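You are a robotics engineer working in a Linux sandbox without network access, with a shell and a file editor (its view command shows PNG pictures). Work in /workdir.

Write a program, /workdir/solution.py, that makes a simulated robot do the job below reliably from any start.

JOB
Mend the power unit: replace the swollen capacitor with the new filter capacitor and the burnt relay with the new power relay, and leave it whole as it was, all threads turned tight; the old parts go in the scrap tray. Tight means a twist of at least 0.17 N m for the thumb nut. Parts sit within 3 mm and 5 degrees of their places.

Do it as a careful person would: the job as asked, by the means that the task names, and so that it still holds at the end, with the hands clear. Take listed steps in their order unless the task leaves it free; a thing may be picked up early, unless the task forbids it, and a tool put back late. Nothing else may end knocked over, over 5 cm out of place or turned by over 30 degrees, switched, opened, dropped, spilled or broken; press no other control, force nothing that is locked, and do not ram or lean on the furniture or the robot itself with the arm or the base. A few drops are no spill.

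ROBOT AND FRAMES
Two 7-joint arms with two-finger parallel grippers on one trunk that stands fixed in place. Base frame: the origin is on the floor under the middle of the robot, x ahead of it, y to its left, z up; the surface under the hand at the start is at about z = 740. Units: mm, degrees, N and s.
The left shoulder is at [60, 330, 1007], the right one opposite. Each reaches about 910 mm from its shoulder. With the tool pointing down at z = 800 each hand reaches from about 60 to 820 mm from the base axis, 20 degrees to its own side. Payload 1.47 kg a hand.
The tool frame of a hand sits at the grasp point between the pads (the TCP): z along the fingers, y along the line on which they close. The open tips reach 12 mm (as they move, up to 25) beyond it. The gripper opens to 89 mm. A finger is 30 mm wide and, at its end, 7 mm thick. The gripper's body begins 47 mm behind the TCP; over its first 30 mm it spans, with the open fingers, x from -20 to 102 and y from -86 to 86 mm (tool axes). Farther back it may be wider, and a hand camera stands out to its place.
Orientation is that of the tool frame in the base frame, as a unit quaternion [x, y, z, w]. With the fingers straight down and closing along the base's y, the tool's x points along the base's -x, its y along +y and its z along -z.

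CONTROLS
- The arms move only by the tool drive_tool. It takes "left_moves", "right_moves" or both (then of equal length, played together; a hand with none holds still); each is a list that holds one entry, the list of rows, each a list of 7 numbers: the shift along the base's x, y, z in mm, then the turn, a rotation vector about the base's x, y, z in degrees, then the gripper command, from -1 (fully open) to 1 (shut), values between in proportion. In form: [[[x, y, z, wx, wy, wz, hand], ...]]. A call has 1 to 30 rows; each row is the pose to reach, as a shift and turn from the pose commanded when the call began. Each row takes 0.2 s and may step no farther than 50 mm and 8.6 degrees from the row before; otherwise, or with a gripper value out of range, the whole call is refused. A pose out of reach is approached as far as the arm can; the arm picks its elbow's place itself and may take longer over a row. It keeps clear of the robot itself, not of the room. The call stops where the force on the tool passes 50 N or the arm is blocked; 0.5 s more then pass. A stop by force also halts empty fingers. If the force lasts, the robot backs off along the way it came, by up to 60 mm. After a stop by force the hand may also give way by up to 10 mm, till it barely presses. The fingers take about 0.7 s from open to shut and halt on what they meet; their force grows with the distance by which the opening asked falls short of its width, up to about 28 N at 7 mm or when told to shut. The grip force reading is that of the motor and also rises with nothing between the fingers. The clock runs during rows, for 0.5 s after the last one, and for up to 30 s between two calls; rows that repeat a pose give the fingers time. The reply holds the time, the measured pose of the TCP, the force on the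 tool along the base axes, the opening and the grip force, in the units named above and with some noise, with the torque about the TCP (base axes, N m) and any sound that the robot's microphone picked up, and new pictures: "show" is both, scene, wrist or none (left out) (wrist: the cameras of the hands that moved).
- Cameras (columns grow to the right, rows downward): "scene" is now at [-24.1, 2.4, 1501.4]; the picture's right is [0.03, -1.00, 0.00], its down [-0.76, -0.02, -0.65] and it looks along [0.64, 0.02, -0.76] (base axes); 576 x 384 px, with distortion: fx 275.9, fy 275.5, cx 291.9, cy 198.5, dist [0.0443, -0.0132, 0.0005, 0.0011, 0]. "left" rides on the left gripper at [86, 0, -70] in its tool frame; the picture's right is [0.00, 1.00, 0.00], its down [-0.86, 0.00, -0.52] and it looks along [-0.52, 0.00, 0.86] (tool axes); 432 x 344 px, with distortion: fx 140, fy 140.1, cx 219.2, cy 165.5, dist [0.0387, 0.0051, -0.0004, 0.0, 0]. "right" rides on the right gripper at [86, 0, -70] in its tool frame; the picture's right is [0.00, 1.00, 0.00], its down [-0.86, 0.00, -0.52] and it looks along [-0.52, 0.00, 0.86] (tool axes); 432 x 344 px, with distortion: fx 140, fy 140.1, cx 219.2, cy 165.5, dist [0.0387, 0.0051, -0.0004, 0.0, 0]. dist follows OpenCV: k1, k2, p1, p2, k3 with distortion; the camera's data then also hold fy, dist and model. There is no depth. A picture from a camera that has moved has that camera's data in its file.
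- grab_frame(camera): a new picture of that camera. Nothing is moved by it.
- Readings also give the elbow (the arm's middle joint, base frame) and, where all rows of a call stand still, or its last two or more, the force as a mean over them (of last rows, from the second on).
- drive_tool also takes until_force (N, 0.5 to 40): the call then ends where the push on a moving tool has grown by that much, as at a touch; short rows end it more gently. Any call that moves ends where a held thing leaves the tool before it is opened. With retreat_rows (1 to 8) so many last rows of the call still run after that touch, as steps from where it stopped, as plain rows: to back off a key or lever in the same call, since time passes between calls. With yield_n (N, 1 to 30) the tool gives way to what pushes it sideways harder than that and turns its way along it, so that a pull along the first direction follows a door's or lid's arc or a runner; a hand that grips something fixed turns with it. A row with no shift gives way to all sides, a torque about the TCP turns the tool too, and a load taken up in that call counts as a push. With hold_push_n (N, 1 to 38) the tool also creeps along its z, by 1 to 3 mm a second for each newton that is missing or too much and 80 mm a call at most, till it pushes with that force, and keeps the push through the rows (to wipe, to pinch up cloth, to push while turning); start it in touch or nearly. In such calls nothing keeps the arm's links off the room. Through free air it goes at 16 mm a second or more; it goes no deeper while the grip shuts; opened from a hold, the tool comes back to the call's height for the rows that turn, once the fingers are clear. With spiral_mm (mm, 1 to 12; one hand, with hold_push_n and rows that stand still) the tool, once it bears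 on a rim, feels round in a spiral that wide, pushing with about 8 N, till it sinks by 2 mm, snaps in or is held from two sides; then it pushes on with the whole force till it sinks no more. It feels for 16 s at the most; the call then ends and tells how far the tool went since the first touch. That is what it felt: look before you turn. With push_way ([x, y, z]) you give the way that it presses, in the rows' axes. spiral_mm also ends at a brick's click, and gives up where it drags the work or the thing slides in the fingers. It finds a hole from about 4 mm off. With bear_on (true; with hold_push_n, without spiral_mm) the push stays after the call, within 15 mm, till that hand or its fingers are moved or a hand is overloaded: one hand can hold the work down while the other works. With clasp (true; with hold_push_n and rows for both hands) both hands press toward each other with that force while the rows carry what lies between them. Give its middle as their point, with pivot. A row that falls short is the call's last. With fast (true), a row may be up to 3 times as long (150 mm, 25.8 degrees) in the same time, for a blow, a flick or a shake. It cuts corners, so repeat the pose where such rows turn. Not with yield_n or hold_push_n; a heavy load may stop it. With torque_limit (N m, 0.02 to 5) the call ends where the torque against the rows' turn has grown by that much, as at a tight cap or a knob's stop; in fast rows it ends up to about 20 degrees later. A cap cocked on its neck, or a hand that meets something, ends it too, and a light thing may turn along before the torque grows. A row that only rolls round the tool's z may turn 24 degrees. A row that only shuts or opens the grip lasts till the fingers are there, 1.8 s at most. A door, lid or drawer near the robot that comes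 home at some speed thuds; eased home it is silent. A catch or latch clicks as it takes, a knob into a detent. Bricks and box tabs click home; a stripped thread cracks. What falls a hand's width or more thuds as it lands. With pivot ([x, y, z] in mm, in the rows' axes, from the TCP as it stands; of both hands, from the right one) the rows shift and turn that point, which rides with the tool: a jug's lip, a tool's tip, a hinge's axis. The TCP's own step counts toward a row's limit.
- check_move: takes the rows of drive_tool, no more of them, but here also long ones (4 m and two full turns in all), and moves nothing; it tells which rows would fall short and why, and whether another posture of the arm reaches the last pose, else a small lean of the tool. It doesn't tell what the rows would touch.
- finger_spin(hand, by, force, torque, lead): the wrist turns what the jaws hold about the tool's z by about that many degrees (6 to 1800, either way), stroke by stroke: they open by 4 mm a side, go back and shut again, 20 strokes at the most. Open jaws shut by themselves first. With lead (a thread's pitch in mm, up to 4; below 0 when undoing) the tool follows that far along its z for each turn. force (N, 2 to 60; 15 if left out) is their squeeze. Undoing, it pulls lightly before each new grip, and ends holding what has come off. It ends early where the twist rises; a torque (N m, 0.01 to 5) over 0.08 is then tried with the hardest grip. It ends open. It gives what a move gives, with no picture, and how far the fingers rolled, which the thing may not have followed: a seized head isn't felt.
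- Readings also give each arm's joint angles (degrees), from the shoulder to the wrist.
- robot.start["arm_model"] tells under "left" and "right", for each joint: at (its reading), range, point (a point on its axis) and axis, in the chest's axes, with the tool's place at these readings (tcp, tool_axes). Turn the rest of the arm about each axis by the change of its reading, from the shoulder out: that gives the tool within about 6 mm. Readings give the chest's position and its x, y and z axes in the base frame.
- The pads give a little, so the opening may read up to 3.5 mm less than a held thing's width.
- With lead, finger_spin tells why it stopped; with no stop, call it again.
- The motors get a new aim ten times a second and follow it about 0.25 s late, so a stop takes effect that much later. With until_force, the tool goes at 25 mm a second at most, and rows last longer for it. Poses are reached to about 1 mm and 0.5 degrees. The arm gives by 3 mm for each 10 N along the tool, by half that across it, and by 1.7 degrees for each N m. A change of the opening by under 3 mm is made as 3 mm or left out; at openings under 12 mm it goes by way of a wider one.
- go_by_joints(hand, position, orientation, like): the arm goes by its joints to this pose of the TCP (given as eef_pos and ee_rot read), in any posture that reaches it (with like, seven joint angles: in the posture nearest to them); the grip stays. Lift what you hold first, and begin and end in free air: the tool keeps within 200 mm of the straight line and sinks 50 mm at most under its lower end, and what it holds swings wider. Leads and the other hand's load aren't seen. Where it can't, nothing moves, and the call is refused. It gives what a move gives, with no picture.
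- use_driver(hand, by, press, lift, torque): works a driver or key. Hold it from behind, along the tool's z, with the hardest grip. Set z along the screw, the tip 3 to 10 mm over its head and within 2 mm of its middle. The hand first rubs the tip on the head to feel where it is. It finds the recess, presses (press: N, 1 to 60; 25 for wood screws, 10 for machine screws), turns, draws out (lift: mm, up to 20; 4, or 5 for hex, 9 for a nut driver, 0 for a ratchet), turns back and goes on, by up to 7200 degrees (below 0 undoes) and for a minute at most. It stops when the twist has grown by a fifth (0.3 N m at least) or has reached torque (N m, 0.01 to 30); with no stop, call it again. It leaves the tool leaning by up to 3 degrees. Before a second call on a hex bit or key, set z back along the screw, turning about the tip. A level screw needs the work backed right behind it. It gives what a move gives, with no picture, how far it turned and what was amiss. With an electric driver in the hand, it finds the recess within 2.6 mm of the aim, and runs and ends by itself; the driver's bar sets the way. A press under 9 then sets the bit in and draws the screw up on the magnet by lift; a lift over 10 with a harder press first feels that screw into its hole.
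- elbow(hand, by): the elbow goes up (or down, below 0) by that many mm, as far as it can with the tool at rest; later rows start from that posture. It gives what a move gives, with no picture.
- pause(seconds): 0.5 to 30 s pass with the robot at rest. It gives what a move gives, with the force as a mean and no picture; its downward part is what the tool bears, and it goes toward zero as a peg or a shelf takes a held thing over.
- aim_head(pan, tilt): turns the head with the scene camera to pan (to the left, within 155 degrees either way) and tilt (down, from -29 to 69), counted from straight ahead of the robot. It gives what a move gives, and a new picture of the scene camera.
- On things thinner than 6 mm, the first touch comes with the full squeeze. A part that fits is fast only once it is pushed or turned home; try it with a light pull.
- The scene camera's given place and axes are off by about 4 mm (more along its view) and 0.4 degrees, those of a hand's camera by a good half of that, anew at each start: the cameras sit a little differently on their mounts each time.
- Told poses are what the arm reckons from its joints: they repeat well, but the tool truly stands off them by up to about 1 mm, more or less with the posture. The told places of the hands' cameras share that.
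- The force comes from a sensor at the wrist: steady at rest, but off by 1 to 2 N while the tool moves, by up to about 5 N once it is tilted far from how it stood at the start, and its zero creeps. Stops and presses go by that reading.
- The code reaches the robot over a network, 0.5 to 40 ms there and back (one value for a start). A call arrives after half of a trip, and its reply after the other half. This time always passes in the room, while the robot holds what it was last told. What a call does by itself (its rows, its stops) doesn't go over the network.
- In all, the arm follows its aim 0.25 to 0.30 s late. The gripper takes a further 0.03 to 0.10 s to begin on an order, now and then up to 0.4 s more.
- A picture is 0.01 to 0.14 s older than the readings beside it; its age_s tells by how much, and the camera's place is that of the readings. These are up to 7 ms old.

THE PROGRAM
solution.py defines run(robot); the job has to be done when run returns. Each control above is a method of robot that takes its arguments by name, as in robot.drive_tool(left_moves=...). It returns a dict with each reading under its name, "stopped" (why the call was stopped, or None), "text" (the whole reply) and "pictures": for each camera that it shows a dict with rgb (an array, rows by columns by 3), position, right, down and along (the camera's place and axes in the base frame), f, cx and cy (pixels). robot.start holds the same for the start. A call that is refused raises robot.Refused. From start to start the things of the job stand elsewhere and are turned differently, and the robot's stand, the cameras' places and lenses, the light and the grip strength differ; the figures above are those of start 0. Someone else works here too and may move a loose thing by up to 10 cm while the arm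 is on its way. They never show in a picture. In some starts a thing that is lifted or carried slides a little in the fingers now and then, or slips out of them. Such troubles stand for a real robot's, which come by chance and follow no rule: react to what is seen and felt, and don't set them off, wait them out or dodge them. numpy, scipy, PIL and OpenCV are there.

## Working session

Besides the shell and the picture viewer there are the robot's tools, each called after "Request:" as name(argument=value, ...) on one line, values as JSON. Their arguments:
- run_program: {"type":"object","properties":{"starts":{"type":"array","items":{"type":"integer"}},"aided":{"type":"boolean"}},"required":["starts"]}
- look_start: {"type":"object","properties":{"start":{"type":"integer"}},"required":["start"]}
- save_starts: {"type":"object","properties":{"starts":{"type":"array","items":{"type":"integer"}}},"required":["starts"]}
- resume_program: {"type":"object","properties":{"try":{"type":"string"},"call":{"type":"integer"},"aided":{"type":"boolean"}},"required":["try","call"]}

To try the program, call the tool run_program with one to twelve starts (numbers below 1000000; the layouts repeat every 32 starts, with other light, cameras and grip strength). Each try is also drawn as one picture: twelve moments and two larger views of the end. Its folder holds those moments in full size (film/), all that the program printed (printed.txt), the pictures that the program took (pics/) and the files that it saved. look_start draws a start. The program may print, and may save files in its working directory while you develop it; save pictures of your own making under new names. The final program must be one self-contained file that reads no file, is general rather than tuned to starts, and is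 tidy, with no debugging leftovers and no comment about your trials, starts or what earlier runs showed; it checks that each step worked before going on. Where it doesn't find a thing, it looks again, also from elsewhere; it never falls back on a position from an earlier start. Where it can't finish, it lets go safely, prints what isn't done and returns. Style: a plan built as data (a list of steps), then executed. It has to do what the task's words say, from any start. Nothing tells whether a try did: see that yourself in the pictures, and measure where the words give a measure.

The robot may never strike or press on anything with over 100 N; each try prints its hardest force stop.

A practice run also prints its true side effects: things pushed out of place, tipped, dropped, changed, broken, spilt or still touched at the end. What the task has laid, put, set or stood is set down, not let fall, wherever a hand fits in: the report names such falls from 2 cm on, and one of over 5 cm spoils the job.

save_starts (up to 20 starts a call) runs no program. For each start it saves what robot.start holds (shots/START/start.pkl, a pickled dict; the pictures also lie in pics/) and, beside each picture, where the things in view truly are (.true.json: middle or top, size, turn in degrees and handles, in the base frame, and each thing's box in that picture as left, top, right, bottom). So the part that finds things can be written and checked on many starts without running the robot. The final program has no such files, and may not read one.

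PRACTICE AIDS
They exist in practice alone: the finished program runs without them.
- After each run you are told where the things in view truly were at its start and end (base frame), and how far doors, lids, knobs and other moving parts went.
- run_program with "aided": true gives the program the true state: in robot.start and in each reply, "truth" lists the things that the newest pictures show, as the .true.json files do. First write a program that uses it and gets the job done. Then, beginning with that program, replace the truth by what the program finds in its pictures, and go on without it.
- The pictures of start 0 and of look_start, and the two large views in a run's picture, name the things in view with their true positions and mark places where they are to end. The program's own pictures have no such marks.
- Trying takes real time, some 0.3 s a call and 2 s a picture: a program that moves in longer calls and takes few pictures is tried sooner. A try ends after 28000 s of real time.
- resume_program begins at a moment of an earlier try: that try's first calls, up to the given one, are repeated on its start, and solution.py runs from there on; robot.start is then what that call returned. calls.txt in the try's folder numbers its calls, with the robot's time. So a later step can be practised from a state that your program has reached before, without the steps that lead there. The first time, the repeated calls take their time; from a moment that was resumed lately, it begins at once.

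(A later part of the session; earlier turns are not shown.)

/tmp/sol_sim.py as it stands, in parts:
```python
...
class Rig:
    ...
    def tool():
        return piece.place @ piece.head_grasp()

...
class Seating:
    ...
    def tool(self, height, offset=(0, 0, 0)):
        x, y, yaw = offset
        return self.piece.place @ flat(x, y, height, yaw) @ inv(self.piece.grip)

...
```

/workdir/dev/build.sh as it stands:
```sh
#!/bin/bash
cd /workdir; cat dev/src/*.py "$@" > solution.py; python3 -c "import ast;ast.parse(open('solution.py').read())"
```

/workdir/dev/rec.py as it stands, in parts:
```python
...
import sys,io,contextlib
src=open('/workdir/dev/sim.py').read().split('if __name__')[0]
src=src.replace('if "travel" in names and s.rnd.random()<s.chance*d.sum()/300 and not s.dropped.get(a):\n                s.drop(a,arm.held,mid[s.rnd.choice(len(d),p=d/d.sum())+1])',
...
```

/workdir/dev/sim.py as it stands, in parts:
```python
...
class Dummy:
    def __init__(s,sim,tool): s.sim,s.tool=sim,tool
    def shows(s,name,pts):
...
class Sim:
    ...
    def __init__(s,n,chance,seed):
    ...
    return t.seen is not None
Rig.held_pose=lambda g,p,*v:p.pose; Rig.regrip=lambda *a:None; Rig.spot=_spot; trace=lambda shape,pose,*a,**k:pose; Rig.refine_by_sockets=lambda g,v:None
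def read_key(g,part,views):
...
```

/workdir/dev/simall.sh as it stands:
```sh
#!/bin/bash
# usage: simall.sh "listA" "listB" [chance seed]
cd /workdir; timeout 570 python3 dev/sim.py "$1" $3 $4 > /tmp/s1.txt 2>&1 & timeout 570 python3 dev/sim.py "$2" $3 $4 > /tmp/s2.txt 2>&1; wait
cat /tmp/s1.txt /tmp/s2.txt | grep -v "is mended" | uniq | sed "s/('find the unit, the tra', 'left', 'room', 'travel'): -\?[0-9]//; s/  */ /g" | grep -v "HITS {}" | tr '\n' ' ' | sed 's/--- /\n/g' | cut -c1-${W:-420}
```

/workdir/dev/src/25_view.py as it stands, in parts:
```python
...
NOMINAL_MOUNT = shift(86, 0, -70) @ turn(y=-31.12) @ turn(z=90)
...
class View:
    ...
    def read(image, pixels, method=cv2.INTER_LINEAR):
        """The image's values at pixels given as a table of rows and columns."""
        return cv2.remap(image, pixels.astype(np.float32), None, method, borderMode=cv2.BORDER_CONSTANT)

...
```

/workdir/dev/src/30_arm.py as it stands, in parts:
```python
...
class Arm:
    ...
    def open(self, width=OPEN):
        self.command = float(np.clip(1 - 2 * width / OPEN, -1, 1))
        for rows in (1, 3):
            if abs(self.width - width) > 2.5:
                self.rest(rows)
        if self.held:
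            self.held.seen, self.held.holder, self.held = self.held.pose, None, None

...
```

```bash
cd /workdir; cat dev/src/90_plan.py
```

```text
# ---------------------------------------------------------------- the steps of the job

def survey(rig):
    """Find the table, then the unit and all that stands round it."""
    arms = (rig.left, rig.right)
    if not rig.table:
        rig.table = find_table([arm.view_of(rig.robot.start["pictures"][arm.side]) for arm in arms])
    for nudge in (shift(z=-40), shift(x=60), shift(x=-120)):
        if not rig.table:
            rig.right.go(nudge @ rig.right.aim)
            rig.table = find_table([arm.look() for arm in arms])
    if not rig.table:
        raise Failed("the table is nowhere to be seen")
    needed = [thing for thing in rig.things if not thing.fitted]
    for views in rig.overviews():
        for thing in needed:
            if thing.pose is None and (thing is rig.unit or rig.unit.pose is not None):
                rig.spot(thing, views)
        if all(thing.pose is not None for thing in needed if thing is not rig.poster):
            return
    raise Failed("not to be seen: " + ", ".join(thing.name for thing in needed if thing.pose is None))


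def take_off(rig, arm, piece):
    """Take the nut or the guard off the unit, and stand it on the table."""
    rig.find(piece)
    if piece.holder or distance_to(rig.unit.boxes(), corners(piece.boxes()[0])).min() < 15:
        fetch(rig, arm, piece)
        wish, turns = ((95, -45), (0, 180)) if piece.is_round else ((85, -150), (0, -45, -90, 45))
        lay_aside(rig, arm, wish, turns=turns)


def pull(rig, arm, part):
    """Pull an old part from its socket."""
    if part.fitted:
        take_out(rig, arm, part)


def tray_has_gained(rig, arm):
    """Look into the tray, and tell whether it holds more scrap, which is neither red nor white, than before."""
    view, points = rig.inspect(arm, rig.tray, 150), grid((-60, 61), (-45, 46), 18, 3)
    if not view:
        raise Slipped("the scrap tray is out of reach")
    pixels = view.pixels(carry(rig.tray.pose, points))
    red, green, _ = np.moveaxis(view.read(view.rgb, pixels), -1, 0)
    dull = (red < np.minimum(1.45 * green + 0.02, 0.8)) & (view.read(view.clear, pixels) > 0.5)
    scrap = points[cv2.morphologyEx(dull.astype(np.uint8), cv2.MORPH_OPEN, np.ones((3, 3))) > 0]
    if len(scrap) < len(rig.scrap) + 40:
        return False
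    rig.scrap = scrap
    return True


def spot_in_tray(rig, arm):
    """The pose in which the held part would rest in the tray, as far from other scrap as the hand has room."""
    part, tray, boxes = arm.held, rig.tray.pose, rig.room() + rig.obstacles(floor=-5)
    spots = grid((-36, 37), (-18, 19), 0, 9).reshape(-1, 3)
    room = np.linalg.norm(spots[:, None, :2] - rig.scrap[:, :2], axis=-1)
    room = np.sort(np.c_[room, np.full((len(spots), 4), 45)], 1)[:, 3]
    along = wrap(heading(tray[:3, 0]) - heading(-arm.pose[:3, 0]), 180)
    for spot in spots[np.argsort(0.2 * np.linalg.norm(spots, axis=1) - room)]:
        for yaw in (along, wrap(along + 90, 180)):
            pose = part.resting(*carry(tray, spot)[:2], TABLE + TRAY_FLOOR, yaw)
            way = [raised(pose, up) @ inv(part.grip) for up in (70, 2)]
            if arm.hand_gap(way, boxes, part.width + 16) > 0 and arm.reaches(*way):
                return pose
    raise Slipped("there is no free spot in the scrap tray")


def discard(rig, arm, part):
    """Set an old part down on a free spot in the tray."""
    if part.pose is None and tray_has_gained(rig, arm):
        return
    fetch(rig, arm, part)
    approach(rig, arm, rig.tray, lambda: spot_in_tray(rig, arm) @ inv(part.grip), 30)
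    set_down(rig, arm, spot_in_tray(rig, arm))
    part.seen = None
    if not tray_has_gained(rig, arm):
        raise Slipped(f"the {part.name} isn't in the scrap tray")


def renew(rig, arm, part):
    """Plug a new part into its socket."""
    fetch(rig, arm.other, part)
    if part.holder is not arm:
        hand_over(rig, part)
    plug(rig, part)


def put_back(rig, arm, guard):
    """Put the guard back over the parts."""
    fetch(rig, arm, guard)
    cover(rig, guard)


def screw_on(rig, arm, nut):
    """Start the nut on its stud and turn it tight."""
    fetch(rig, arm, nut)
    nut.grip = nut.grip @ turn(z=heading(nut.grip[1, :3]) - 90)
    thread_on_stud(Seating(rig, nut), 2.2)
    centred = nut.pose @ nut.head_grasp()
    nut.holder, nut.fitted, arm.held = None, True, None
    if np.linalg.norm((centred - arm.pose)[:2, 3]) > 2:
        arm.open(nut.width + 10)
        arm.go(centred, step=5)
    tighten(arm, nut)
    arm.go(at_height(arm.aim, HOVER), step=15)


def stand_clear(rig):
    for arm in (rig.right, rig.left):
        rig.park(arm)


# The steps after a vital one can't be taken unless it has worked.
Step = namedtuple("Step", "what action hand piece vital", defaults=[None, None, True])
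PLAN = [
    Step("find the unit, the tray and the new parts", survey),
    Step("take the thumb nut off", take_off, "left", "thumb nut"),
    Step("take the guard off", take_off, "left", "guard"),
    Step("pull the swollen capacitor", pull, "right", "swollen capacitor"),
    Step("put the swollen capacitor in the scrap tray", discard, "right", "swollen capacitor", vital=False),
    Step("plug in the filter capacitor", renew, "right", "filter capacitor"),
    Step("pull the burnt relay", pull, "right", "burnt relay"),
    Step("put the burnt relay in the scrap tray", discard, "right", "burnt relay", vital=False),
    Step("plug in the power relay", renew, "right", "power relay"),
    Step("put the guard back", put_back, "left", "guard"),
    Step("screw the thumb nut tight", screw_on, "left", "thumb nut"),
    Step("take the hands clear", stand_clear),
]
ATTEMPTS = 10


def carry_out(rig, step):
    """Do a step. Each attempt goes on from what the one before has left."""
    arguments = (getattr(rig, step.hand), rig.pieces[step.piece]) if step.piece else ()
    rig.left.barred, rig.right.barred = [], []
    for _ in range(ATTEMPTS):
        try:
            return step.action(rig, *arguments)
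        except Slipped as trouble:
            print(f"{step.what}: {trouble}")
            for arm in (rig.right, rig.left):
                withdraw(arm)
    raise Failed(f"{ATTEMPTS} attempts went wrong")


def let_go_safely(rig):
    """Set down whatever the hands hold, on a free spot or else right where they are, and take them away."""
    for arm, last_resort in itertools.product((rig.right, rig.left), (False, False, True)):
        try:
            withdraw(arm)
            if arm.held and last_resort:
                arm.feel(at_height(arm.aim, TABLE), force=3)
                arm.open(arm.width + 16)
                withdraw(arm)
            elif arm.held:
                lay_aside(rig, arm)
            rig.park(arm)
        except (Slipped, Failed) as trouble:
            print(f"clearing the {arm.side} hand: {trouble}")


def run(robot):
    rig, undone = Rig(robot), list(PLAN)
    for step in PLAN:
        try:
            carry_out(rig, step)
            undone.remove(step)
        except Failed as trouble:
            print(f"Can't {step.what}: {trouble}.")
            if rig.table:
                let_go_safely(rig)
            if step.vital:
                break
    print("Not done: " + "; ".join(step.what for step in undone) if undone else "The power unit is mended.")
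```

```bash
cd /workdir
grep -n "Rig.measure\|measure" dev/sim.py; python3 - <<'E'
s=open('/workdir/dev/sim.py').read()
s=s.replace("def __init__(s,sim,tool): s.sim,s.tool=sim,tool","def __init__(s,sim,tool): s.sim,s.tool=sim,tool; s.eye=(tool@NOMINAL_MOUNT)[:3,3]")
s=s.replace("Rig.refine_by_sockets=lambda g,v:None","Rig.refine_by_sockets=lambda g,v:None; agreement=lambda *a:0")
open('/workdir/dev/sim.py','w').write(s)
E
W=300 dev/simall.sh "range(0,16)" "range(16,32)" > /tmp/sim.out; cat /tmp/sim.out | cut -c1-260
```

```text
start 0 seed 0  calls 281 looks 29 t 448 cpu 14 carried 2953 mean h 66 max h 141 least inland 85 risk 0.42  offer [100. -30. 55.]; offer [120. 30. 55.] 
start 1 seed 0  calls 290 looks 30 t 450 cpu 18 carried 2756 mean h 69 max h 139 least inland 85 risk 0.52  offer [120. -30. 100.]; offer [120. -30. 100.] 
start 2 seed 0  calls 330 looks 31 t 500 cpu 19 carried 2746 mean h 68 max h 139 least inland 84 risk 0.42  offer [120. 90. 55.]; offer [120. 90. 55.] 
start 3 seed 0  calls 294 looks 30 t 488 cpu 21 carried 3168 mean h 71 max h 137 least inland 83 risk 0.77  offer [120. -30. 100.]; offer [120. -30. 100.] 
start 4 seed 0  calls 298 looks 30 t 464 cpu 19 carried 2981 mean h 69 max h 139 least inland 81 risk 0.59  offer [120. -30. 100.]; offer [120. -30. 100.] 
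start 5 seed 0  calls 310 looks 33 t 504 cpu 20 carried 3231 mean h 68 max h 137 least inland 85 risk 0.71  offer [120. -30. 100.]; laid power rel:move [100. 170.]; offer [120. -30. 100.] 
start 6 seed 0  calls 311 looks 30 t 485 cpu 19 carried 2821 mean h 69 max h 139 least inland 55 risk 0.62  offer [120. -30. 75.]; offer [120. -30. 75.] 
start 7 seed 0  calls 298 looks 31 t 464 cpu 15 carried 3110 mean h 65 max h 139 least inland 85 risk 0.47  offer [120. -30. 100.]; offer [120. 30. 75.] 
start 8 seed 0  calls 300 looks 31 t 461 cpu 15 carried 2708 mean h 70 max h 139 least inland 70 risk 0.58  offer [120. -30. 100.]; offer [120. -30. 100.] 
start 9 seed 0  calls 315 looks 34 t 495 cpu 17 carried 3175 mean h 68 max h 139 least inland 21 risk 0.71  laid filter ca:move [-140. 155.]; offer [120. 90. 75.]; offer [120. -30. 100.] 
start 10 seed 0  calls 353 looks 32 t 538 cpu 19 carried 2969 mean h 67 max h 139 least inland 85 risk 0.49  laid filter ca:move [-140. 170.]; offer [120. 90. 75.]; offer [100. 30. 75.] 
start 11 seed 0  calls 312 looks 30 t 466 cpu 16 carried 2828 mean h 70 max h 139 least inland 44 risk 0.64  offer [100. 30. 75.]; offer [120. -30. 100.]  HITS {0} 
start 12 seed 0  calls 308 looks 30 t 467 cpu 16 carried 2824 mean h 71 max h 139 least inland 85 risk 0.57  offer [120. 90. 75.]; offer [120. 90. 75.]  HITS {0} 
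start 13 seed 0  calls 319 looks 35 t 505 cpu 18 carried 3035 mean h 67 max h 139 least inland 58 risk 0.49  laid filter ca:move [ 55. 200.]; offer [100. -30. 55.]; offer2 [120. -90. 55.]; offer [100. -30. 55.] 
start 14 seed 0  calls 293 looks 30 t 440 cpu 16 carried 2990 mean h 69 max h 139 least inland 84 risk 0.60  offer [120. -30. 100.]; offer [120. -30. 100.] 
start 15 seed 0  calls 301 looks 31 t 461 cpu 16 carried 2893 mean h 70 max h 139 least inland 85 risk 0.62  offer [120. -30. 100.]; offer [120. -30. 100.] 
start 16 seed 0  calls 337 looks 32 t 515 cpu 23 carried 3352 mean h 69 max h 139 least inland 70 risk 0.55  offer [120. -30. 55.]; laid power rel:move [-140. 35.]; offer [120. -30. 55.] 
start 17 seed 0  calls 306 looks 30 t 467 cpu 19 carried 3105 mean h 65 max h 139 least inland 70 risk 0.49  offer [100. 30. 75.]; offer [100. 30. 75.] 
start 18 seed 0  calls 311 looks 31 t 489 cpu 19 carried 3245 mean h 65 max h 139 least inland 70 risk 0.49  offer [120. -30. 75.]; offer [120. -30. 75.]  HITS {1} 
start 19 seed 0  calls 351 looks 35 t 558 cpu 21 carried 3202 mean h 71 max h 146 least inland 85 risk 0.63  laid filter ca:move [-140. 35.]; offer [120. -30. 75.]; offer2 [120. -90. 55.]; offer [100. -30. 55.] 
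start 20 seed 0  calls 298 looks 31 t 440 cpu 17 carried 3040 mean h 65 max h 136 least inland 85 risk 0.43  offer [120. -30. 100.]; offer [120. 30. 75.] 
start 21 seed 0  calls 296 looks 31 t 446 cpu 17 carried 3077 mean h 68 max h 139 least inland 85 risk 0.51  offer [100. 30. 75.]; offer [100. 30. 75.] 
start 22 seed 0  calls 322 looks 34 t 498 cpu 17 carried 3124 mean h 66 max h 139 least inland 39 risk 0.55  laid filter ca:move [-125. 5.]; offer [120. 90. 75.]; offer [120. -30. 100.]  HITS {0} 
start 23 seed 0  calls 295 looks 31 t 453 cpu 15 carried 3089 mean h 67 max h 139 least inland 85 risk 0.49  offer [120. -30. 100.]; offer [120. -30. 100.] 
start 24 seed 0  calls 307 looks 31 t 493 cpu 16 carried 2899 mean h 69 max h 139 least inland 63 risk 0.65  offer [120. -30. 100.]; offer [120. -30. 75.] 
start 25 seed 0  calls 337 looks 33 t 533 cpu 20 carried 3343 mean h 65 max h 139 least inland 55 risk 0.63  offer [120. -30. 75.]; laid power rel:move [-125. -10.]; offer [120. -30. 75.] 
start 26 seed 0  calls 302 looks 30 t 448 cpu 15 carried 3095 mean h 65 max h 139 least inland 85 risk 0.41  offer [120. 90. 75.]; offer [120. 30. 75.] 
start 27 seed 0  calls 315 looks 29 t 503 cpu 19 carried 3302 mean h 75 max h 137 least inland 84 risk 0.72  offer [120. -30. 100.]; offer [100. -30. 55.] 
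start 28 seed 0  calls 286 looks 30 t 467 cpu 17 carried 2843 mean h 68 max h 139 least inland 55 risk 0.52  offer [120. -30. 75.]; offer [120. -30. 75.] 
start 29 seed 0  calls 318 looks 34 t 504 cpu 18 carried 3281 mean h 65 max h 139 least inland 54 risk 0.53  offer [120. -30. 75.]; laid power rel:move [-140. 25.]; offer [120. -30. 75.] 
start 30 seed 0  calls 301 looks 31 t 488 cpu 17 carried 2943 mean h 67 max h 139 least inland 70 risk 0.57  offer [120. -30. 75.]; offer [120. -30. 75.] 
start 31 seed 0  calls 305 looks 31 t 471 cpu 18 carried 3063 mean h 70 max h 137 least inland 85 risk 0.73  offer [120. -30. 100.]; offer [120. -30. 100.] 
```

```bash
cd /workdir; cp -r dev/src dev/src_v12; dev/build.sh dev/dbg.py; cat dev/dbg.py | head -120; cat dev/brief.sh; cat dev/lg.sh
```

```text
# ================= DEV LOGGING =================
import pickle, time, traceback, sys, builtins
_log = open("log.txt", "w", buffering=1)
def print(*a, **k):
    builtins.print(*a, file=_log)
    if isinstance(a[0], str) and not a[0].startswith(("[", " ", "=")): builtins.print(*a)
np.set_printoptions(precision=1, suppress=True, linewidth=200)
_D = dict(n=0, calls=0, truth={}, fits=[])
_NAMES = {"guard": "vented guard"}
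def _t(rig): return "[%d %.0fs]" % (_D["calls"], rig.reply["time_s"])
_call = Rig.call
def _call2(s, name, **kw):
    try: r = _call(s, name, **kw); _D["calls"] += 1
    except s.robot.Refused as e:
        print(_t(s), "REFUSED", name, e, getattr(s, kw.get("hand", "left")).joints, {k: np.array(v) for k, v in kw.items() if k != "hand"}); raise
    a = s.left if kw.get("hand") == "left" or "left_moves" in kw else s.right
    if "path" in _D and a.held: _D["path"].append(a.held.middle)
    ex = {k: v for k, v in s.reply.items() if 'joints allow' not in k and not k.startswith(('left_', 'right_', 'hardest', 'stops so', 'chest', 'head', 'time', 'text', 'pictures', 'truth', 'stopped', 'arm_model'))}
    if ex or (r and 'force on the tool changed' not in r and 'torque grew' not in r): print(_t(s), name, str(ex)[:150], str(r)[:110], 'z %.1f w %.1f' % (a.pose[2, 3], a.width))
    return r
Rig.call = _call2
def _slim(rig): return {k: v for k, v in rig.reply.items() if k not in ("pictures", "text")}
def _state(rig):
    return dict(reply=_slim(rig), table=rig.table, scrap=rig.scrap, taken=[tuple(b) for b in rig.taken], calls=_D["calls"],
                things={t.name: (t.seen, t.fitted, t.holder and t.holder.side, getattr(t, "grip", None)) for t in rig.things},
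                more={t.name: {k: getattr(t, k, None) for k in ("recalled", "fell", "purpose", "up")} for t in rig.things},
                arms={a.side: (a.aim, a.command, a.mounts) for a in (rig.left, rig.right)}, overview=[getattr(v, "raw", None) for v in rig.overview], n=_D["n"], start=_D["start"])
_wd = withdraw
def withdraw(arm):
    if arm.side == "right": pickle.dump(_state(arm.rig), open("trouble%03d.pkl" % _D["calls"], "wb"))
    _wd(arm)
def _look(s):
    s.rest(1)
    rep = s.rig.robot.grab_frame(camera=s.side); _D["calls"] += 1
    _D["truth"] = {t['name']: t for t in rep.get('truth', [])}; _D["n"] += 1
    n = len(s.mounts); v = s.view_of(rep["pictures"][s.side]); v.n = _D["n"]; v.raw = (rep["pictures"][s.side], v.tool, v.width, inv(v.tool) @ v.pose)
    if len(s.mounts) > n: print("   mount", s.side, (inv(NOMINAL_MOUNT) @ s.mounts[-1][0])[:3, 3], "%.2f" % s.mounts[-1][1])
    pickle.dump(dict(reply=_slim(s.rig), pic=rep["pictures"][s.side], truth=_D["truth"], tool=s.pose, w=s.width, side=s.side, mount=inv(v.tool) @ v.pose, table=s.rig.table, call=_D["calls"],
                     state={t.name: (t.pose, t.fitted, t.holder and t.holder.side) for t in s.rig.things}, other=s.other.pose, full=dict(_state(s.rig), overview=None)), open("v%03d.pkl" % v.n, "wb"))
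    return v
Arm.look = _look
def _err(thing, pose, axes=LEVEL):
    t = _D["truth"].get(_NAMES.get(thing.name, thing.name))
    if pose is None: return "none"
    c = carry(pose, (0, 0, (thing.length - thing.pins) / 2) if isinstance(thing, Piece) else (0, 0, 45 if 'unit' in thing.name else 11))
    lies = abs(pose[2, 2]) < 0.7
    yaw = heading(-pose[:3, 2]) if lies else heading(pose[:3, 0]) - 90 * ('tray' not in thing.name)
    out = "at %s yaw %.1f tilt %.0f" % (c, yaw, np.degrees(np.arccos(np.clip(pose[2, 2], -1, 1))))
    if t: out += " ERR %s yaw %.1f (tilt %s)" % ((c - t['centre']) @ axes[:3, :3], wrap(yaw - t['yaw']), t['tilt'])
    return out
_settle = Rig._settle
def _settle2(s, thing, pose, views, *a, **k):
    r = _settle(s, thing, pose, views, *a, **k); _D["fits"].append(round(float(r[1]), 2)); return r
Rig._settle = _settle2
_spot = Rig.spot
def _spot2(s, thing, views, *a, **k):
    _D["fits"] = []; t = time.process_time(); r = _spot(s, thing, views, *a, **k)
    print(_t(s), "v%d" % getattr(views[-1], 'n', 0), "spot", thing.name, _err(thing, thing.seen), sorted(_D["fits"])[::-1][:3], "%.1fs" % (time.process_time() - t))
    pickle.dump((thing.name, thing.seen), open("f%03d_%s.pkl" % (getattr(views[-1], 'n', 0), thing.name[:7].replace(' ', '_')), "wb")); return r
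Rig.spot = _spot2
_held = Rig.held_pose
def _held2(s, piece, *views):
    r = _held(s, piece, *views); ax = piece.holder.pose; view = views[-1]
    print(_t(s), "v%d" % view.n, "held", piece.name, "moved", (carry(r, piece.shape.middle) - carry(piece.pose, piece.shape.middle)) @ ax[:3, :3], rotvec(r @ inv(piece.pose)) @ ax[:3, :3], "ERR" + _err(piece, r, ax).partition("ERR")[2])
    pickle.dump((piece.name, r), open("f%03d_%s.pkl" % (view.n, piece.name[:7].replace(' ', '_')), "wb")); return r
Rig.held_pose = _held2
_rk = read_key
def read_key(rig, part, views):
    g = part.grip; r = _rk(rig, part, views); print("   key", r, "%.1f" % rotvec(inv(g) @ part.grip)[2]); return r
def _srep(s, what):
    p = inv(s.piece.place) @ s.piece.pose; t = [t for t in s.arm.rig.reply.get("truth", []) if t["name"] == _NAMES.get(s.piece.name, s.piece.name)]
    print("  ", _t(s.arm.rig), what, "xyh", p[:3, 3], "rot", rotvec(p), "F", s.arm.force - s.zero, "T", np.round(1000 * (s.arm.torque - s.slack)), t and (t[0]["centre"], t[0]["yaw"], t[0]["tilt"]))
_tc = Seating.touch
def _tc2(s, o):
    r = _tc(s, o); _srep(s, "touch %s" % np.array(o, float)); return r
Seating.touch = _tc2
_sw = Seating.sweep
def _sw2(s, o):
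    r = _sw(s, o); _srep(s, "sweep %s -> %s" % (o, r and round(r, 1))); return r
Seating.sweep = _sw2
_tn = Seating.turned
def _tn2(s, by):
    if sys._getframe(1).f_code.co_name == "plug": _srep(s, "push")
    return _tn(s, by)
Seating.turned = _tn2
_rs = Rig.refine_by_sockets
def _rs2(s, v):
    u = s.unit.pose; _rs(s, v); print("   sockets", (s.unit.pose - u)[:3, 3])
Rig.refine_by_sockets = _rs2
_lg = Seating.let_go
def _lg2(s):
    _srep(s, "let go"); _lg(s)
Seating.let_go = _lg2
_shut = Arm.shut
def _shut2(s):
    r = _shut(s); print(_t(s.rig), "shut", s.side, r, "grip", s._reading("gripper_force"), s.force); return r
Arm.shut = _shut2
_co = carry_out
def carry_out(rig, step):
    pickle.dump(_state(rig), open("step%02d.pkl" % PLAN.index(step), "wb"))
    t = time.time(); print("==", step.what, _t(rig)); _co(rig, step); print("   real %.0fs" % (time.time() - t))
_tv = Arm.travel
def _tv2(s, *a, **k):
    _D["path"] = []; c = _D["calls"]
    try: _tv(s, *a, **k)
    finally:
        P = np.array(_D.pop("path"))
        if len(P) and _D["calls"] - c > 1: print("   carried in", _D["calls"] - c, "calls: least x over edge %.0f, top %.0f" % (P[:, 0].min() - s.rig.table[0][0], P[:, 2].max() - TABLE))
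Arm.travel = _tv2
_pu = pick_up
def pick_up(rig, arm, piece, purposes):
    _pu(rig, arm, piece, purposes); print("   pick", arm.side, piece.holder and (piece.purpose, rotvec(inv(arm.aim) @ FINGERS_DOWN)))
_fl = Arm.feel
def _fl2(s, *a, **k):
    r = _fl(s, *a, **k)
    if sys._getframe(1).f_code.co_name != "touch" and r: print("   feel", sys._getframe(1).f_code.co_name, "short %.1f" % r)
    return r
Arm.feel = _fl2
#!/bin/bash
# one line per notable event
for r in /workdir/runs/$1*; do echo "#### ${r##*/} $(grep -c . $r/log.txt) | keyF $(grep -c 'key False' $r/log.txt) touches $(grep -c ' touch ' $r/log.txt) spots $(grep -c ' spot ' $r/log.txt) minscore $(grep ' spot ' $r/log.txt | grep -v poster | sed 's/.*\[\([0-9.]*\)[],].*/\1/' | sort -n | head -2 | tr '\n' ' ') | $(grep -o 'pick [a-z]* (.[a-z]*' $r/log.txt | sed "s/pick //; s/ ('/:/" | tr '\n' ' ')"
grep "REFUSED\|Trace\|Error\| none \|drive_tool\|go_by\|^[A-Za-z]" $r/log.txt | grep -v "'pop'\|'snap'\|is mended" | cut -c1-170; done
#!/bin/bash
# usage: lg.sh RUN [extra grep -v pattern]
for r in /workdir/runs/$1*; do echo "#### $r"; grep -v "mount\| push \|real \|${2:-zzzz}" $r/log.txt | sed 's/filter capacitor/cap/; s/power //; s/the commanded pose.*one//; s/ (tilt \([0-9]*\))/ t\1/; s/  */ /g' | cut -c1-190; done
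```

Request:
run_program(starts=[403,416,417,418,419,420,421,422,423,424,425,426])

```text
start 403: the program ran to its end; ended at 872 s after 389 calls; force stops 0; side effects: none; picture: runs/064_start403/film.png
truly, at the start (base frame, mm): vented guard middle [615.0, 82.0, 795.0], turned -90.0 degrees; filter capacitor middle [483.0, 162.0, 755.0], turned 15.0 degrees; power relay middle [479.0, 73.0, 753.0], turned -54.0 degrees; thumb nut middle [615.0, 82.0, 829.0], turned -90.0 degrees; psu scrap top [543.0, -73.0, 744.0], turned 30.0 degrees; scrap tray middle [543.0, -73.0, 751.0], turned 30.0 degrees; microfibre cloth middle [573.0, -462.0, 853.0], its own corners [[480.0, -365.0, 853.0], [474.0, -550.0, 853.0], [660.0, -557.0, 853.0], [666.0, -372.0, 853.0]], 100% lying open; power unit middle [615.0, 130.0, 785.0], turned -90.0 degrees
truly, at the end (base frame, mm): vented guard middle [613.0, 81.0, 795.0], turned -91.0 degrees; filter capacitor middle [644.0, 80.0, 791.0], turned -91.0 degrees; power relay middle [582.0, 81.0, 788.0], turned -91.0 degrees; thumb nut middle [613.0, 81.0, 829.0], turned 54.0 degrees; swollen capacitor middle [577.0, -78.0, 759.0], turned -43.0 degrees; burnt relay middle [515.0, -93.0, 763.0], turned -54.0 degrees; psu scrap top [544.0, -73.0, 744.0], turned 30.0 degrees; microfibre cloth middle [573.0, -462.0, 853.0], its own corners [[480.0, -365.0, 853.0], [474.0, -550.0, 853.0], [660.0, -557.0, 853.0], [666.0, -372.0, 853.0]], 100% lying open; scrap tray middle [544.0, -73.0, 751.0], turned 30.0 degrees; power unit middle [614.0, 129.0, 785.0], turned -91.0 degrees; spares holder middle [673.0, 331.0, 747.0], turned -101.0 degrees
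The power unit is mended.

start 416: the program ran to its end; ended at 867 s after 349 calls; force stops 0; side effects: none; picture: runs/064_start416/film.png
truly, at the start (base frame, mm): vented guard middle [615.0, 32.0, 795.0], turned -90.0 degrees; filter capacitor middle [683.0, 349.0, 755.0], turned -145.0 degrees; power relay middle [520.0, 245.0, 753.0], turned -159.0 degrees; thumb nut middle [615.0, 32.0, 829.0], turned -90.0 degrees; burnt relay middle [584.0, 32.0, 788.0], turned -90.0 degrees; psu scrap top [558.0, -181.0, 744.0], turned -19.0 degrees; scrap tray middle [558.0, -181.0, 751.0], turned -19.0 degrees; power unit middle [615.0, 80.0, 785.0], turned -90.0 degrees; microfibre cloth middle [573.0, -512.0, 853.0], its own corners [[480.0, -415.0, 853.0], [474.0, -600.0, 853.0], [660.0, -607.0, 853.0], [666.0, -422.0, 853.0]], 100% lying open
truly, at the end (base frame, mm): vented guard middle [612.0, 30.0, 795.0], turned -91.0 degrees; power relay middle [581.0, 31.0, 788.0], turned -91.0 degrees; thumb nut middle [612.0, 30.0, 829.0], turned -139.0 degrees; swollen capacitor middle [584.0, -188.0, 759.0], turned -109.0 degrees; burnt relay middle [523.0, -169.0, 763.0], turned -109.0 degrees; psu scrap top [558.0, -180.0, 744.0], turned -19.0 degrees; scrap tray middle [558.0, -180.0, 751.0], turned -19.0 degrees; microfibre cloth middle [573.0, -512.0, 853.0], its own corners [[480.0, -415.0, 853.0], [474.0, -600.0, 853.0], [660.0, -607.0, 853.0], [666.0, -422.0, 853.0]], 100% lying open; power unit middle [613.0, 78.0, 785.0], turned -91.0 degrees; spares holder middle [702.0, 265.0, 747.0], turned -92.0 degrees
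The power unit is mended.

start 417: the program ran to its end; ended at 1096 s after 513 calls; force stops 0; side effects: none; picture: runs/064_start417/film.png
truly, at the start (base frame, mm): vented guard middle [665.0, 82.0, 795.0], turned -90.0 degrees; filter capacitor middle [530.0, 141.0, 755.0], turned -57.0 degrees; power relay middle [673.0, 276.0, 753.0], turned 155.0 degrees; thumb nut middle [665.0, 82.0, 829.0], turned -90.0 degrees; psu scrap top [690.0, -87.0, 744.0], turned -6.0 degrees; spares holder middle [631.0, 371.0, 747.0], turned -82.0 degrees; power unit middle [665.0, 130.0, 785.0], turned -90.0 degrees; scrap tray middle [690.0, -87.0, 751.0], turned -6.0 degrees
truly, at the end (base frame, mm): vented guard middle [661.0, 80.0, 795.0], turned -91.0 degrees; filter capacitor middle [693.0, 80.0, 791.0], turned -91.0 degrees; power relay middle [631.0, 81.0, 788.0], turned -91.0 degrees; thumb nut middle [662.0, 81.0, 829.0], turned -158.0 degrees; swollen capacitor middle [724.0, -92.0, 759.0], turned -96.0 degrees; burnt relay middle [671.0, -84.0, 757.0], turned -96.0 degrees; psu scrap top [691.0, -87.0, 744.0], turned -6.0 degrees; microfibre cloth middle [623.0, -462.0, 853.0], its own corners [[530.0, -365.0, 853.0], [524.0, -550.0, 853.0], [710.0, -557.0, 853.0], [716.0, -372.0, 853.0]], 100% lying open; spares holder middle [631.0, 371.0, 747.0], turned -82.0 degrees; power unit middle [663.0, 129.0, 785.0], turned -91.0 degrees; scrap tray middle [691.0, -87.0, 751.0], turned -6.0 degrees
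truly, parts that move: socket clamp turns from 0 (shut) to 105 (open) degrees: -0 at the start, -0 to -0 on the way, -0 at the end
plug in the filter capacitor: the filter capacitor slipped out of the right hand
plug in the power relay: the power relay slipped out of the left hand
The power unit is mended.

start 418: the program ran to its end; ended at 855 s after 370 calls; force stops 0; side effects: none; picture: runs/064_start418/film.png
truly, at the start (base frame, mm): vented guard middle [665.0, 32.0, 795.0], turned -90.0 degrees; filter capacitor middle [545.0, 52.0, 755.0], turned 151.0 degrees; power relay middle [524.0, 255.0, 753.0], turned -87.0 degrees; thumb nut middle [665.0, 32.0, 829.0], turned -90.0 degrees; psu scrap top [653.0, -182.0, 744.0], turned -14.0 degrees; scrap tray middle [653.0, -182.0, 751.0], turned -14.0 degrees; power unit middle [665.0, 80.0, 785.0], turned -90.0 degrees
truly, at the end (base frame, mm): vented guard middle [663.0, 30.0, 795.0], turned -91.0 degrees; power relay middle [632.0, 31.0, 789.0], turned -91.0 degrees; thumb nut middle [662.0, 31.0, 829.0], turned -126.0 degrees; swollen capacitor middle [631.0, -175.0, 759.0], turned -103.0 degrees; burnt relay middle [682.0, -188.0, 763.0], turned -100.0 degrees; psu scrap top [653.0, -182.0, 744.0], turned -14.0 degrees; microfibre cloth middle [623.0, -512.0, 853.0], its own corners [[530.0, -415.0, 853.0], [524.0, -600.0, 853.0], [710.0, -607.0, 853.0], [716.0, -422.0, 853.0]], 100% lying open; scrap tray middle [653.0, -182.0, 751.0], turned -14.0 degrees; power unit middle [663.0, 79.0, 785.0], turned -91.0 degrees; spares holder middle [720.0, 314.0, 747.0], turned -97.0 degrees
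The power unit is mended.

start 419: the program ran to its end; ended at 907 s after 387 calls; force stops 0; side effects: none; picture: runs/064_start419/film.png
truly, at the start (base frame, mm): vented guard middle [665.0, 32.0, 795.0], turned -90.0 degrees; filter capacitor middle [662.0, 349.0, 755.0], turned -135.0 degrees; power relay middle [782.0, 218.0, 753.0], turned -53.0 degrees; thumb nut middle [665.0, 32.0, 829.0], turned -90.0 degrees; burnt relay middle [634.0, 32.0, 788.0], turned -90.0 degrees; psu scrap top [616.0, -162.0, 744.0], turned -27.0 degrees; spares holder middle [553.0, 280.0, 747.0], turned -83.0 degrees; power unit middle [665.0, 80.0, 785.0], turned -90.0 degrees; scrap tray middle [616.0, -162.0, 751.0], turned -27.0 degrees
truly, at the end (base frame, mm): vented guard middle [664.0, 31.0, 795.0], turned -91.0 degrees; power relay middle [632.0, 32.0, 788.0], turned -91.0 degrees; thumb nut middle [663.0, 31.0, 829.0], turned -117.0 degrees; swollen capacitor middle [641.0, -173.0, 759.0], turned -117.0 degrees; burnt relay middle [583.0, -143.0, 763.0], turned -117.0 degrees; psu scrap top [616.0, -162.0, 744.0], turned -27.0 degrees; spares holder middle [553.0, 280.0, 747.0], turned -83.0 degrees; microfibre cloth middle [623.0, -512.0, 853.0], its own corners [[530.0, -414.0, 853.0], [524.0, -600.0, 853.0], [710.0, -607.0, 853.0], [716.0, -421.0, 853.0]], 100% lying open; scrap tray middle [616.0, -162.0, 751.0], turned -27.0 degrees; power unit middle [664.0, 79.0, 785.0], turned -91.0 degrees
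The power unit is mended.

start 420: the program ran to its end; ended at 823 s after 359 calls; force stops 0; side effects: none; picture: runs/064_start420/film.png
truly, at the start (base frame, mm): vented guard middle [665.0, 32.0, 795.0], turned -90.0 degrees; filter capacitor middle [571.0, 207.0, 755.0], turned 178.0 degrees; power relay middle [523.0, 306.0, 753.0], turned -55.0 degrees; thumb nut middle [665.0, 32.0, 829.0], turned -90.0 degrees; psu scrap top [700.0, -185.0, 744.0], turned -29.0 degrees; scrap tray middle [700.0, -185.0, 751.0], turned -29.0 degrees; power unit middle [665.0, 80.0, 785.0], turned -90.0 degrees
truly, at the end (base frame, mm): vented guard middle [663.0, 31.0, 795.0], turned -91.0 degrees; power relay middle [632.0, 31.0, 788.0], turned -91.0 degrees; thumb nut middle [662.0, 31.0, 829.0], turned -128.0 degrees; swollen capacitor middle [660.0, -198.0, 759.0], turned 60.0 degrees; burnt relay middle [713.0, -213.0, 763.0], turned -119.0 degrees; psu scrap top [700.0, -184.0, 744.0], turned -29.0 degrees; microfibre cloth middle [623.0, -512.0, 853.0], its own corners [[530.0, -415.0, 853.0], [524.0, -600.0, 853.0], [710.0, -607.0, 853.0], [716.0, -422.0, 853.0]], 100% lying open; power unit middle [663.0, 79.0, 785.0], turned -91.0 degrees; spares holder middle [709.0, 288.0, 747.0], turned -110.0 degrees; scrap tray middle [700.0, -184.0, 751.0], turned -29.0 degrees
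The power unit is mended.

start 421: the program ran to its end; ended at 899 s after 402 calls; force stops 0; side effects: none; picture: runs/064_start421/film.png
truly, at the start (base frame, mm): vented guard middle [665.0, 32.0, 795.0], turned -90.0 degrees; filter capacitor middle [538.0, 214.0, 755.0], turned 153.0 degrees; power relay middle [783.0, 188.0, 753.0], turned -166.0 degrees; thumb nut middle [665.0, 32.0, 829.0], turned -90.0 degrees; psu scrap top [614.0, -153.0, 744.0], turned -26.0 degrees; spares holder middle [608.0, 317.0, 747.0], turned -84.0 degrees; power unit middle [665.0, 80.0, 785.0], turned -90.0 degrees; scrap tray middle [614.0, -153.0, 751.0], turned -26.0 degrees
truly, at the end (base frame, mm): vented guard middle [662.0, 30.0, 795.0], turned -91.0 degrees; filter capacitor middle [693.0, 30.0, 791.0], turned -91.0 degrees; power relay middle [631.0, 31.0, 788.0], turned -91.0 degrees; thumb nut middle [662.0, 31.0, 829.0], turned -127.0 degrees; swollen capacitor middle [638.0, -165.0, 759.0], turned -116.0 degrees; burnt relay middle [584.0, -138.0, 763.0], turned -116.0 degrees; psu scrap top [615.0, -153.0, 744.0], turned -26.0 degrees; spares holder middle [608.0, 317.0, 747.0], turned -84.0 degrees; microfibre cloth middle [623.0, -512.0, 853.0], its own corners [[530.0, -415.0, 853.0], [524.0, -600.0, 853.0], [710.0, -607.0, 853.0], [716.0, -422.0, 853.0]], 100% lying open; scrap tray middle [615.0, -153.0, 751.0], turned -26.0 degrees; power unit middle [663.0, 79.0, 785.0], turned -91.0 degrees
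The power unit is mended.

start 422: the program ran to its end; ended at 880 s after 380 calls; force stops 0; side effects: none; picture: runs/064_start422/film.png
truly, at the start (base frame, mm): vented guard middle [665.0, 32.0, 795.0], turned -90.0 degrees; filter capacitor middle [606.0, 262.0, 755.0], turned 11.0 degrees; power relay middle [527.0, 95.0, 753.0], turned 68.0 degrees; thumb nut middle [665.0, 32.0, 829.0], turned -90.0 degrees; burnt relay middle [634.0, 32.0, 788.0], turned -90.0 degrees; psu scrap top [628.0, -147.0, 744.0], turned -8.0 degrees; scrap tray middle [628.0, -147.0, 751.0], turned -8.0 degrees; power unit middle [665.0, 80.0, 785.0], turned -90.0 degrees; spares holder middle [688.0, 276.0, 747.0], turned -91.0 degrees; microfibre cloth middle [623.0, -512.0, 853.0], its own corners [[530.0, -415.0, 853.0], [524.0, -600.0, 853.0], [710.0, -607.0, 853.0], [716.0, -422.0, 853.0]], 100% lying open
truly, at the end (base frame, mm): vented guard middle [663.0, 31.0, 795.0], turned -91.0 degrees; power relay middle [632.0, 31.0, 789.0], turned -91.0 degrees; thumb nut middle [662.0, 31.0, 829.0], turned -126.0 degrees; swollen capacitor middle [657.0, -143.0, 759.0], turned -99.0 degrees; burnt relay middle [605.0, -123.0, 757.0], turned -104.0 degrees; psu scrap top [628.0, -147.0, 744.0], turned -8.0 degrees; microfibre cloth middle [623.0, -512.0, 853.0], its own corners [[530.0, -415.0, 853.0], [524.0, -600.0, 853.0], [710.0, -607.0, 853.0], [716.0, -422.0, 853.0]], 100% lying open; scrap tray middle [628.0, -147.0, 751.0], turned -8.0 degrees; spares holder middle [688.0, 276.0, 747.0], turned -91.0 degrees; power unit middle [663.0, 79.0, 785.0], turned -91.0 degrees
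take the guard off: the guard slipped out of the left hand
The power unit is mended.

start 423: the program ran to its end; ended at 821 s after 364 calls; force stops 0; side effects: none; picture: runs/064_start423/film.png
truly, at the start (base frame, mm): vented guard middle [615.0, 32.0, 795.0], turned -90.0 degrees; filter capacitor middle [483.0, 185.0, 755.0], turned 99.0 degrees; power relay middle [726.0, 142.0, 753.0], turned -126.0 degrees; thumb nut middle [615.0, 32.0, 829.0], turned -90.0 degrees; swollen capacitor middle [646.0, 32.0, 791.0], turned -90.0 degrees; burnt relay middle [584.0, 32.0, 788.0], turned -90.0 degrees; psu scrap top [633.0, -167.0, 744.0], turned -1.0 degrees; spares holder middle [662.0, 308.0, 747.0], turned -109.0 degrees; power unit middle [615.0, 80.0, 785.0], turned -90.0 degrees; scrap tray middle [633.0, -167.0, 751.0], turned -1.0 degrees; microfibre cloth middle [573.0, -512.0, 853.0], its own corners [[480.0, -415.0, 853.0], [474.0, -600.0, 853.0], [660.0, -607.0, 853.0], [666.0, -422.0, 853.0]], 100% lying open
truly, at the end (base frame, mm): vented guard middle [612.0, 30.0, 795.0], turned -91.0 degrees; filter capacitor middle [643.0, 30.0, 791.0], turned -91.0 degrees; power relay middle [582.0, 31.0, 788.0], turned -91.0 degrees; thumb nut middle [612.0, 31.0, 829.0], turned -123.0 degrees; swollen capacitor middle [656.0, -169.0, 759.0], turned -91.0 degrees; burnt relay middle [600.0, -149.0, 763.0], turned -91.0 degrees; psu scrap top [634.0, -167.0, 744.0], turned -1.0 degrees; microfibre cloth middle [573.0, -512.0, 853.0], its own corners [[480.0, -415.0, 853.0], [474.0, -600.0, 853.0], [660.0, -607.0, 853.0], [666.0, -422.0, 853.0]], 100% lying open; power unit middle [613.0, 79.0, 785.0], turned -91.0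 degrees; scrap tray middle [634.0, -167.0, 751.0], turned -1.0 degrees; spares holder middle [662.0, 308.0, 747.0], turned -109.0 degrees
The power unit is mended.

start 424: the program ran to its end; ended at 950 s after 435 calls; force stops 0; side effects: none; picture: runs/064_start424/film.png
truly, at the start (base frame, mm): vented guard middle [665.0, 32.0, 795.0], turned -90.0 degrees; filter capacitor middle [542.0, 106.0, 755.0], turned -28.0 degrees; power relay middle [549.0, 221.0, 753.0], turned 58.0 degrees; thumb nut middle [665.0, 32.0, 829.0], turned -90.0 degrees; burnt relay middle [634.0, 32.0, 788.0], turned -90.0 degrees; psu scrap top [691.0, -149.0, 744.0], turned -16.0 degrees; scrap tray middle [691.0, -149.0, 751.0], turned -16.0 degrees; power unit middle [665.0, 80.0, 785.0], turned -90.0 degrees
truly, at the end (base frame, mm): vented guard middle [662.0, 30.0, 795.0], turned -91.0 degrees; power relay middle [631.0, 31.0, 788.0], turned -91.0 degrees; thumb nut middle [662.0, 31.0, 829.0], turned -113.0 degrees; swollen capacitor middle [712.0, -154.0, 759.0], turned -106.0 degrees; burnt relay middle [659.0, -122.0, 763.0], turned -106.0 degrees; psu scrap top [691.0, -149.0, 744.0], turned -16.0 degrees; microfibre cloth middle [623.0, -512.0, 853.0], its own corners [[530.0, -415.0, 853.0], [524.0, -600.0, 853.0], [710.0, -607.0, 853.0], [716.0, -422.0, 853.0]], 100% lying open; spares holder middle [684.0, 287.0, 747.0], turned -62.0 degrees; power unit middle [663.0, 79.0, 785.0], turned -91.0 degrees; scrap tray middle [691.0, -149.0, 751.0], turned -16.0 degrees
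plug in the filter capacitor: the left hand missed the filter capacitor
screw the thumb nut tight: the thumb nut slipped out of the left hand
The power unit is mended.

start 425: the program ran to its end; ended at 969 s after 433 calls; force stops 0; side effects: none; picture: runs/064_start425/film.png
truly, at the start (base frame, mm): vented guard middle [665.0, 82.0, 795.0], turned -90.0 degrees; filter capacitor middle [555.0, 461.0, 755.0], turned 102.0 degrees; power relay middle [491.0, 193.0, 753.0], turned 137.0 degrees; thumb nut middle [665.0, 82.0, 829.0], turned -90.0 degrees; burnt relay middle [634.0, 82.0, 788.0], turned -90.0 degrees; psu scrap top [650.0, -89.0, 744.0], turned -32.0 degrees; power unit middle [665.0, 130.0, 785.0], turned -90.0 degrees; spares holder middle [652.0, 317.0, 747.0], turned -100.0 degrees; scrap tray middle [650.0, -89.0, 751.0], turned -32.0 degrees
truly, at the end (base frame, mm): vented guard middle [664.0, 82.0, 795.0], turned -91.0 degrees; power relay middle [632.0, 82.0, 788.0], turned -91.0 degrees; thumb nut middle [663.0, 81.0, 829.0], turned -143.0 degrees; swollen capacitor middle [680.0, -98.0, 759.0], turned -123.0 degrees; burnt relay middle [630.0, -84.0, 757.0], turned -115.0 degrees; psu scrap top [651.0, -89.0, 744.0], turned -32.0 degrees; microfibre cloth middle [623.0, -462.0, 853.0], its own corners [[530.0, -364.0, 853.0], [524.0, -550.0, 853.0], [710.0, -557.0, 853.0], [716.0, -371.0, 853.0]], 100% lying open; spares holder middle [652.0, 317.0, 747.0], turned -100.0 degrees; scrap tray middle [651.0, -89.0, 751.0], turned -32.0 degrees; power unit middle [664.0, 129.0, 785.0], turned -91.0 degrees
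plug in the filter capacitor: the filter capacitor slipped out of the left hand
plug in the filter capacitor: the right arm has no free way to [505. 100. 829.]
plug in the power relay: the power relay has swung round between the fingers
The power unit is mended.

start 426: the program ran to its end; ended at 1094 s after 558 calls; force stops 0; side effects: none; picture: runs/064_start426/film.png
truly, at the start (base frame, mm): vented guard middle [665.0, 32.0, 795.0], turned -90.0 degrees; filter capacitor middle [655.0, 205.0, 755.0], turned -13.0 degrees; power relay middle [535.0, 147.0, 753.0], turned 126.0 degrees; thumb nut middle [665.0, 32.0, 829.0], turned -90.0 degrees; psu scrap top [743.0, -148.0, 744.0], turned -13.0 degrees; spares holder middle [671.0, 315.0, 747.0], turned -107.0 degrees; power unit middle [665.0, 80.0, 785.0], turned -90.0 degrees
truly, at the end (base frame, mm): vented guard middle [662.0, 30.0, 795.0], turned -91.0 degrees; power relay middle [631.0, 31.0, 788.0], turned -91.0 degrees; thumb nut middle [661.0, 30.0, 829.0], turned -127.0 degrees; swollen capacitor middle [715.0, -144.0, 759.0], turned -95.0 degrees; burnt relay middle [771.0, -153.0, 763.0], turned -103.0 degrees; psu scrap top [744.0, -147.0, 744.0], turned -13.0 degrees; microfibre cloth middle [623.0, -512.0, 853.0], its own corners [[530.0, -415.0, 853.0], [524.0, -600.0, 853.0], [710.0, -607.0, 853.0], [716.0, -422.0, 853.0]], 100% lying open; spares holder middle [671.0, 315.0, 747.0], turned -107.0 degrees; power unit middle [663.0, 78.0, 785.0], turned -91.0 degrees
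truly, parts that move: socket clamp turns from 0 (shut) to 105 (open) degrees: -0 at the start, -0 to -0 on the way, -0 at the end
plug in the filter capacitor: the filter capacitor slipped out of the left hand
plug in the filter capacitor: the filter capacitor slipped out of the left hand
plug in the filter capacitor: the filter capacitor slipped out of the left hand
plug in the power relay: the power relay slipped out of the left hand
The power unit is mended.
```

```bash
cd /workdir; dev/brief.sh 064; dev/lg.sh 064_start426 | sed -n '/plug in the filter/,/pull the burnt/p' | cut -c1-170
```

```text
#### 064_start403 164 | keyF 1 touches 6 spots 25 minscore 0.96 1.12  | left:use left:use left:use left:use 
#### 064_start416 161 | keyF 1 touches 6 spots 26 minscore 0.91 1.12  | left:use left:use left:use left:use 
#### 064_start417 223 | keyF 13 touches 6 spots 36 minscore 0.73 1.02  | left:use left:tip left:use left:use left:use left:use left:use 
[11 14s] v2 spot power unit none [0.73, 0.29] 0.3s
[136 375s] go_by_joints {} stopped (right hand): the held thing left the tool; the commanded pose is now the measured one z 819.4 w 0.0
plug in the filter capacitor: the filter capacitor slipped out of the right hand
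[349 676s] drive_tool {} stopped in row 20 (left hand): the held thing left the tool; the commanded pose is now the measured one z 801.1 w 0.0
plug in the power relay: the power relay slipped out of the left hand
#### 064_start418 164 | keyF 1 touches 6 spots 25 minscore 0.98 1.17  | left:use left:use left:use left:use 
#### 064_start419 175 | keyF 1 touches 6 spots 30 minscore 0.82 1.02  | left:use left:move left:use left:use left:use 
#### 064_start420 161 | keyF 1 touches 6 spots 25 minscore 0.96 1.12  | left:use left:use left:use left:use 
#### 064_start421 185 | keyF 1 touches 6 spots 31 minscore 0.82 0.96  | left:use left:move left:move left:move left:use left:use left:use 
#### 064_start422 170 | keyF 1 touches 7 spots 27 minscore 0.95 1.13  | left:use left:use left:use left:use 
[45 235s] drive_tool {} stopped in row 5 (left hand): the held thing left the tool; the commanded pose is now the measured one z 867.1 w 0.0
take the guard off: the guard slipped out of the left hand
#### 064_start423 162 | keyF 1 touches 6 spots 26 minscore 0.94 0.94  | left:use left:use left:use left:use 
#### 064_start424 194 | keyF 2 touches 8 spots 34 minscore 0.95 0.97  | left:use left:use left:use left:use 
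plug in the filter capacitor: the left hand missed the filter capacitor
[385 728s] drive_tool {} stopped in row 3 (left hand): the held thing left the tool; the commanded pose is now the measured one z 785.7 w 0.0
screw the thumb nut tight: the thumb nut slipped out of the left hand
#### 064_start425 198 | keyF 8 touches 6 spots 30 minscore 0.91 1.14  | left:use left:use left:use left:use left:use left:use 
[108 348s] drive_tool {} stopped in row 8 (left hand): the held thing left the tool; the commanded pose is now the measured one z 801.3 w 0.0
plug in the filter capacitor: the filter capacitor slipped out of the left hand
plug in the filter capacitor: the right arm has no free way to [505. 100. 829.]
plug in the power relay: the power relay has swung round between the fingers
#### 064_start426 241 | keyF 6 touches 6 spots 47 minscore 0.95 1.03  | left:move left:tip left:tip left:use left:use left:use left:use left:use left:use 
[120 354s] drive_tool {} stopped in row 13 (left hand): the held thing left the tool; the commanded pose is now the measured one z 807.1 w 0.0
plug in the filter capacitor: the filter capacitor slipped out of the left hand
[174 423s] drive_tool {} stopped in row 3 (left hand): the held thing left the tool; the commanded pose is now the measured one z 792.1 w 0.0
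plug in the filter capacitor: the filter capacitor slipped out of the left hand
[228 505s] drive_tool {} stopped in row 12 (left hand): the held thing left the tool; the commanded pose is now the measured one z 807.7 w 0.0
plug in the filter capacitor: the filter capacitor slipped out of the left hand
[383 723s] go_by_joints {} stopped (left hand): the held thing left the tool; the commanded pose is now the measured one z 792.3 w 0.0
plug in the power relay: the power relay slipped out of the left hand
```

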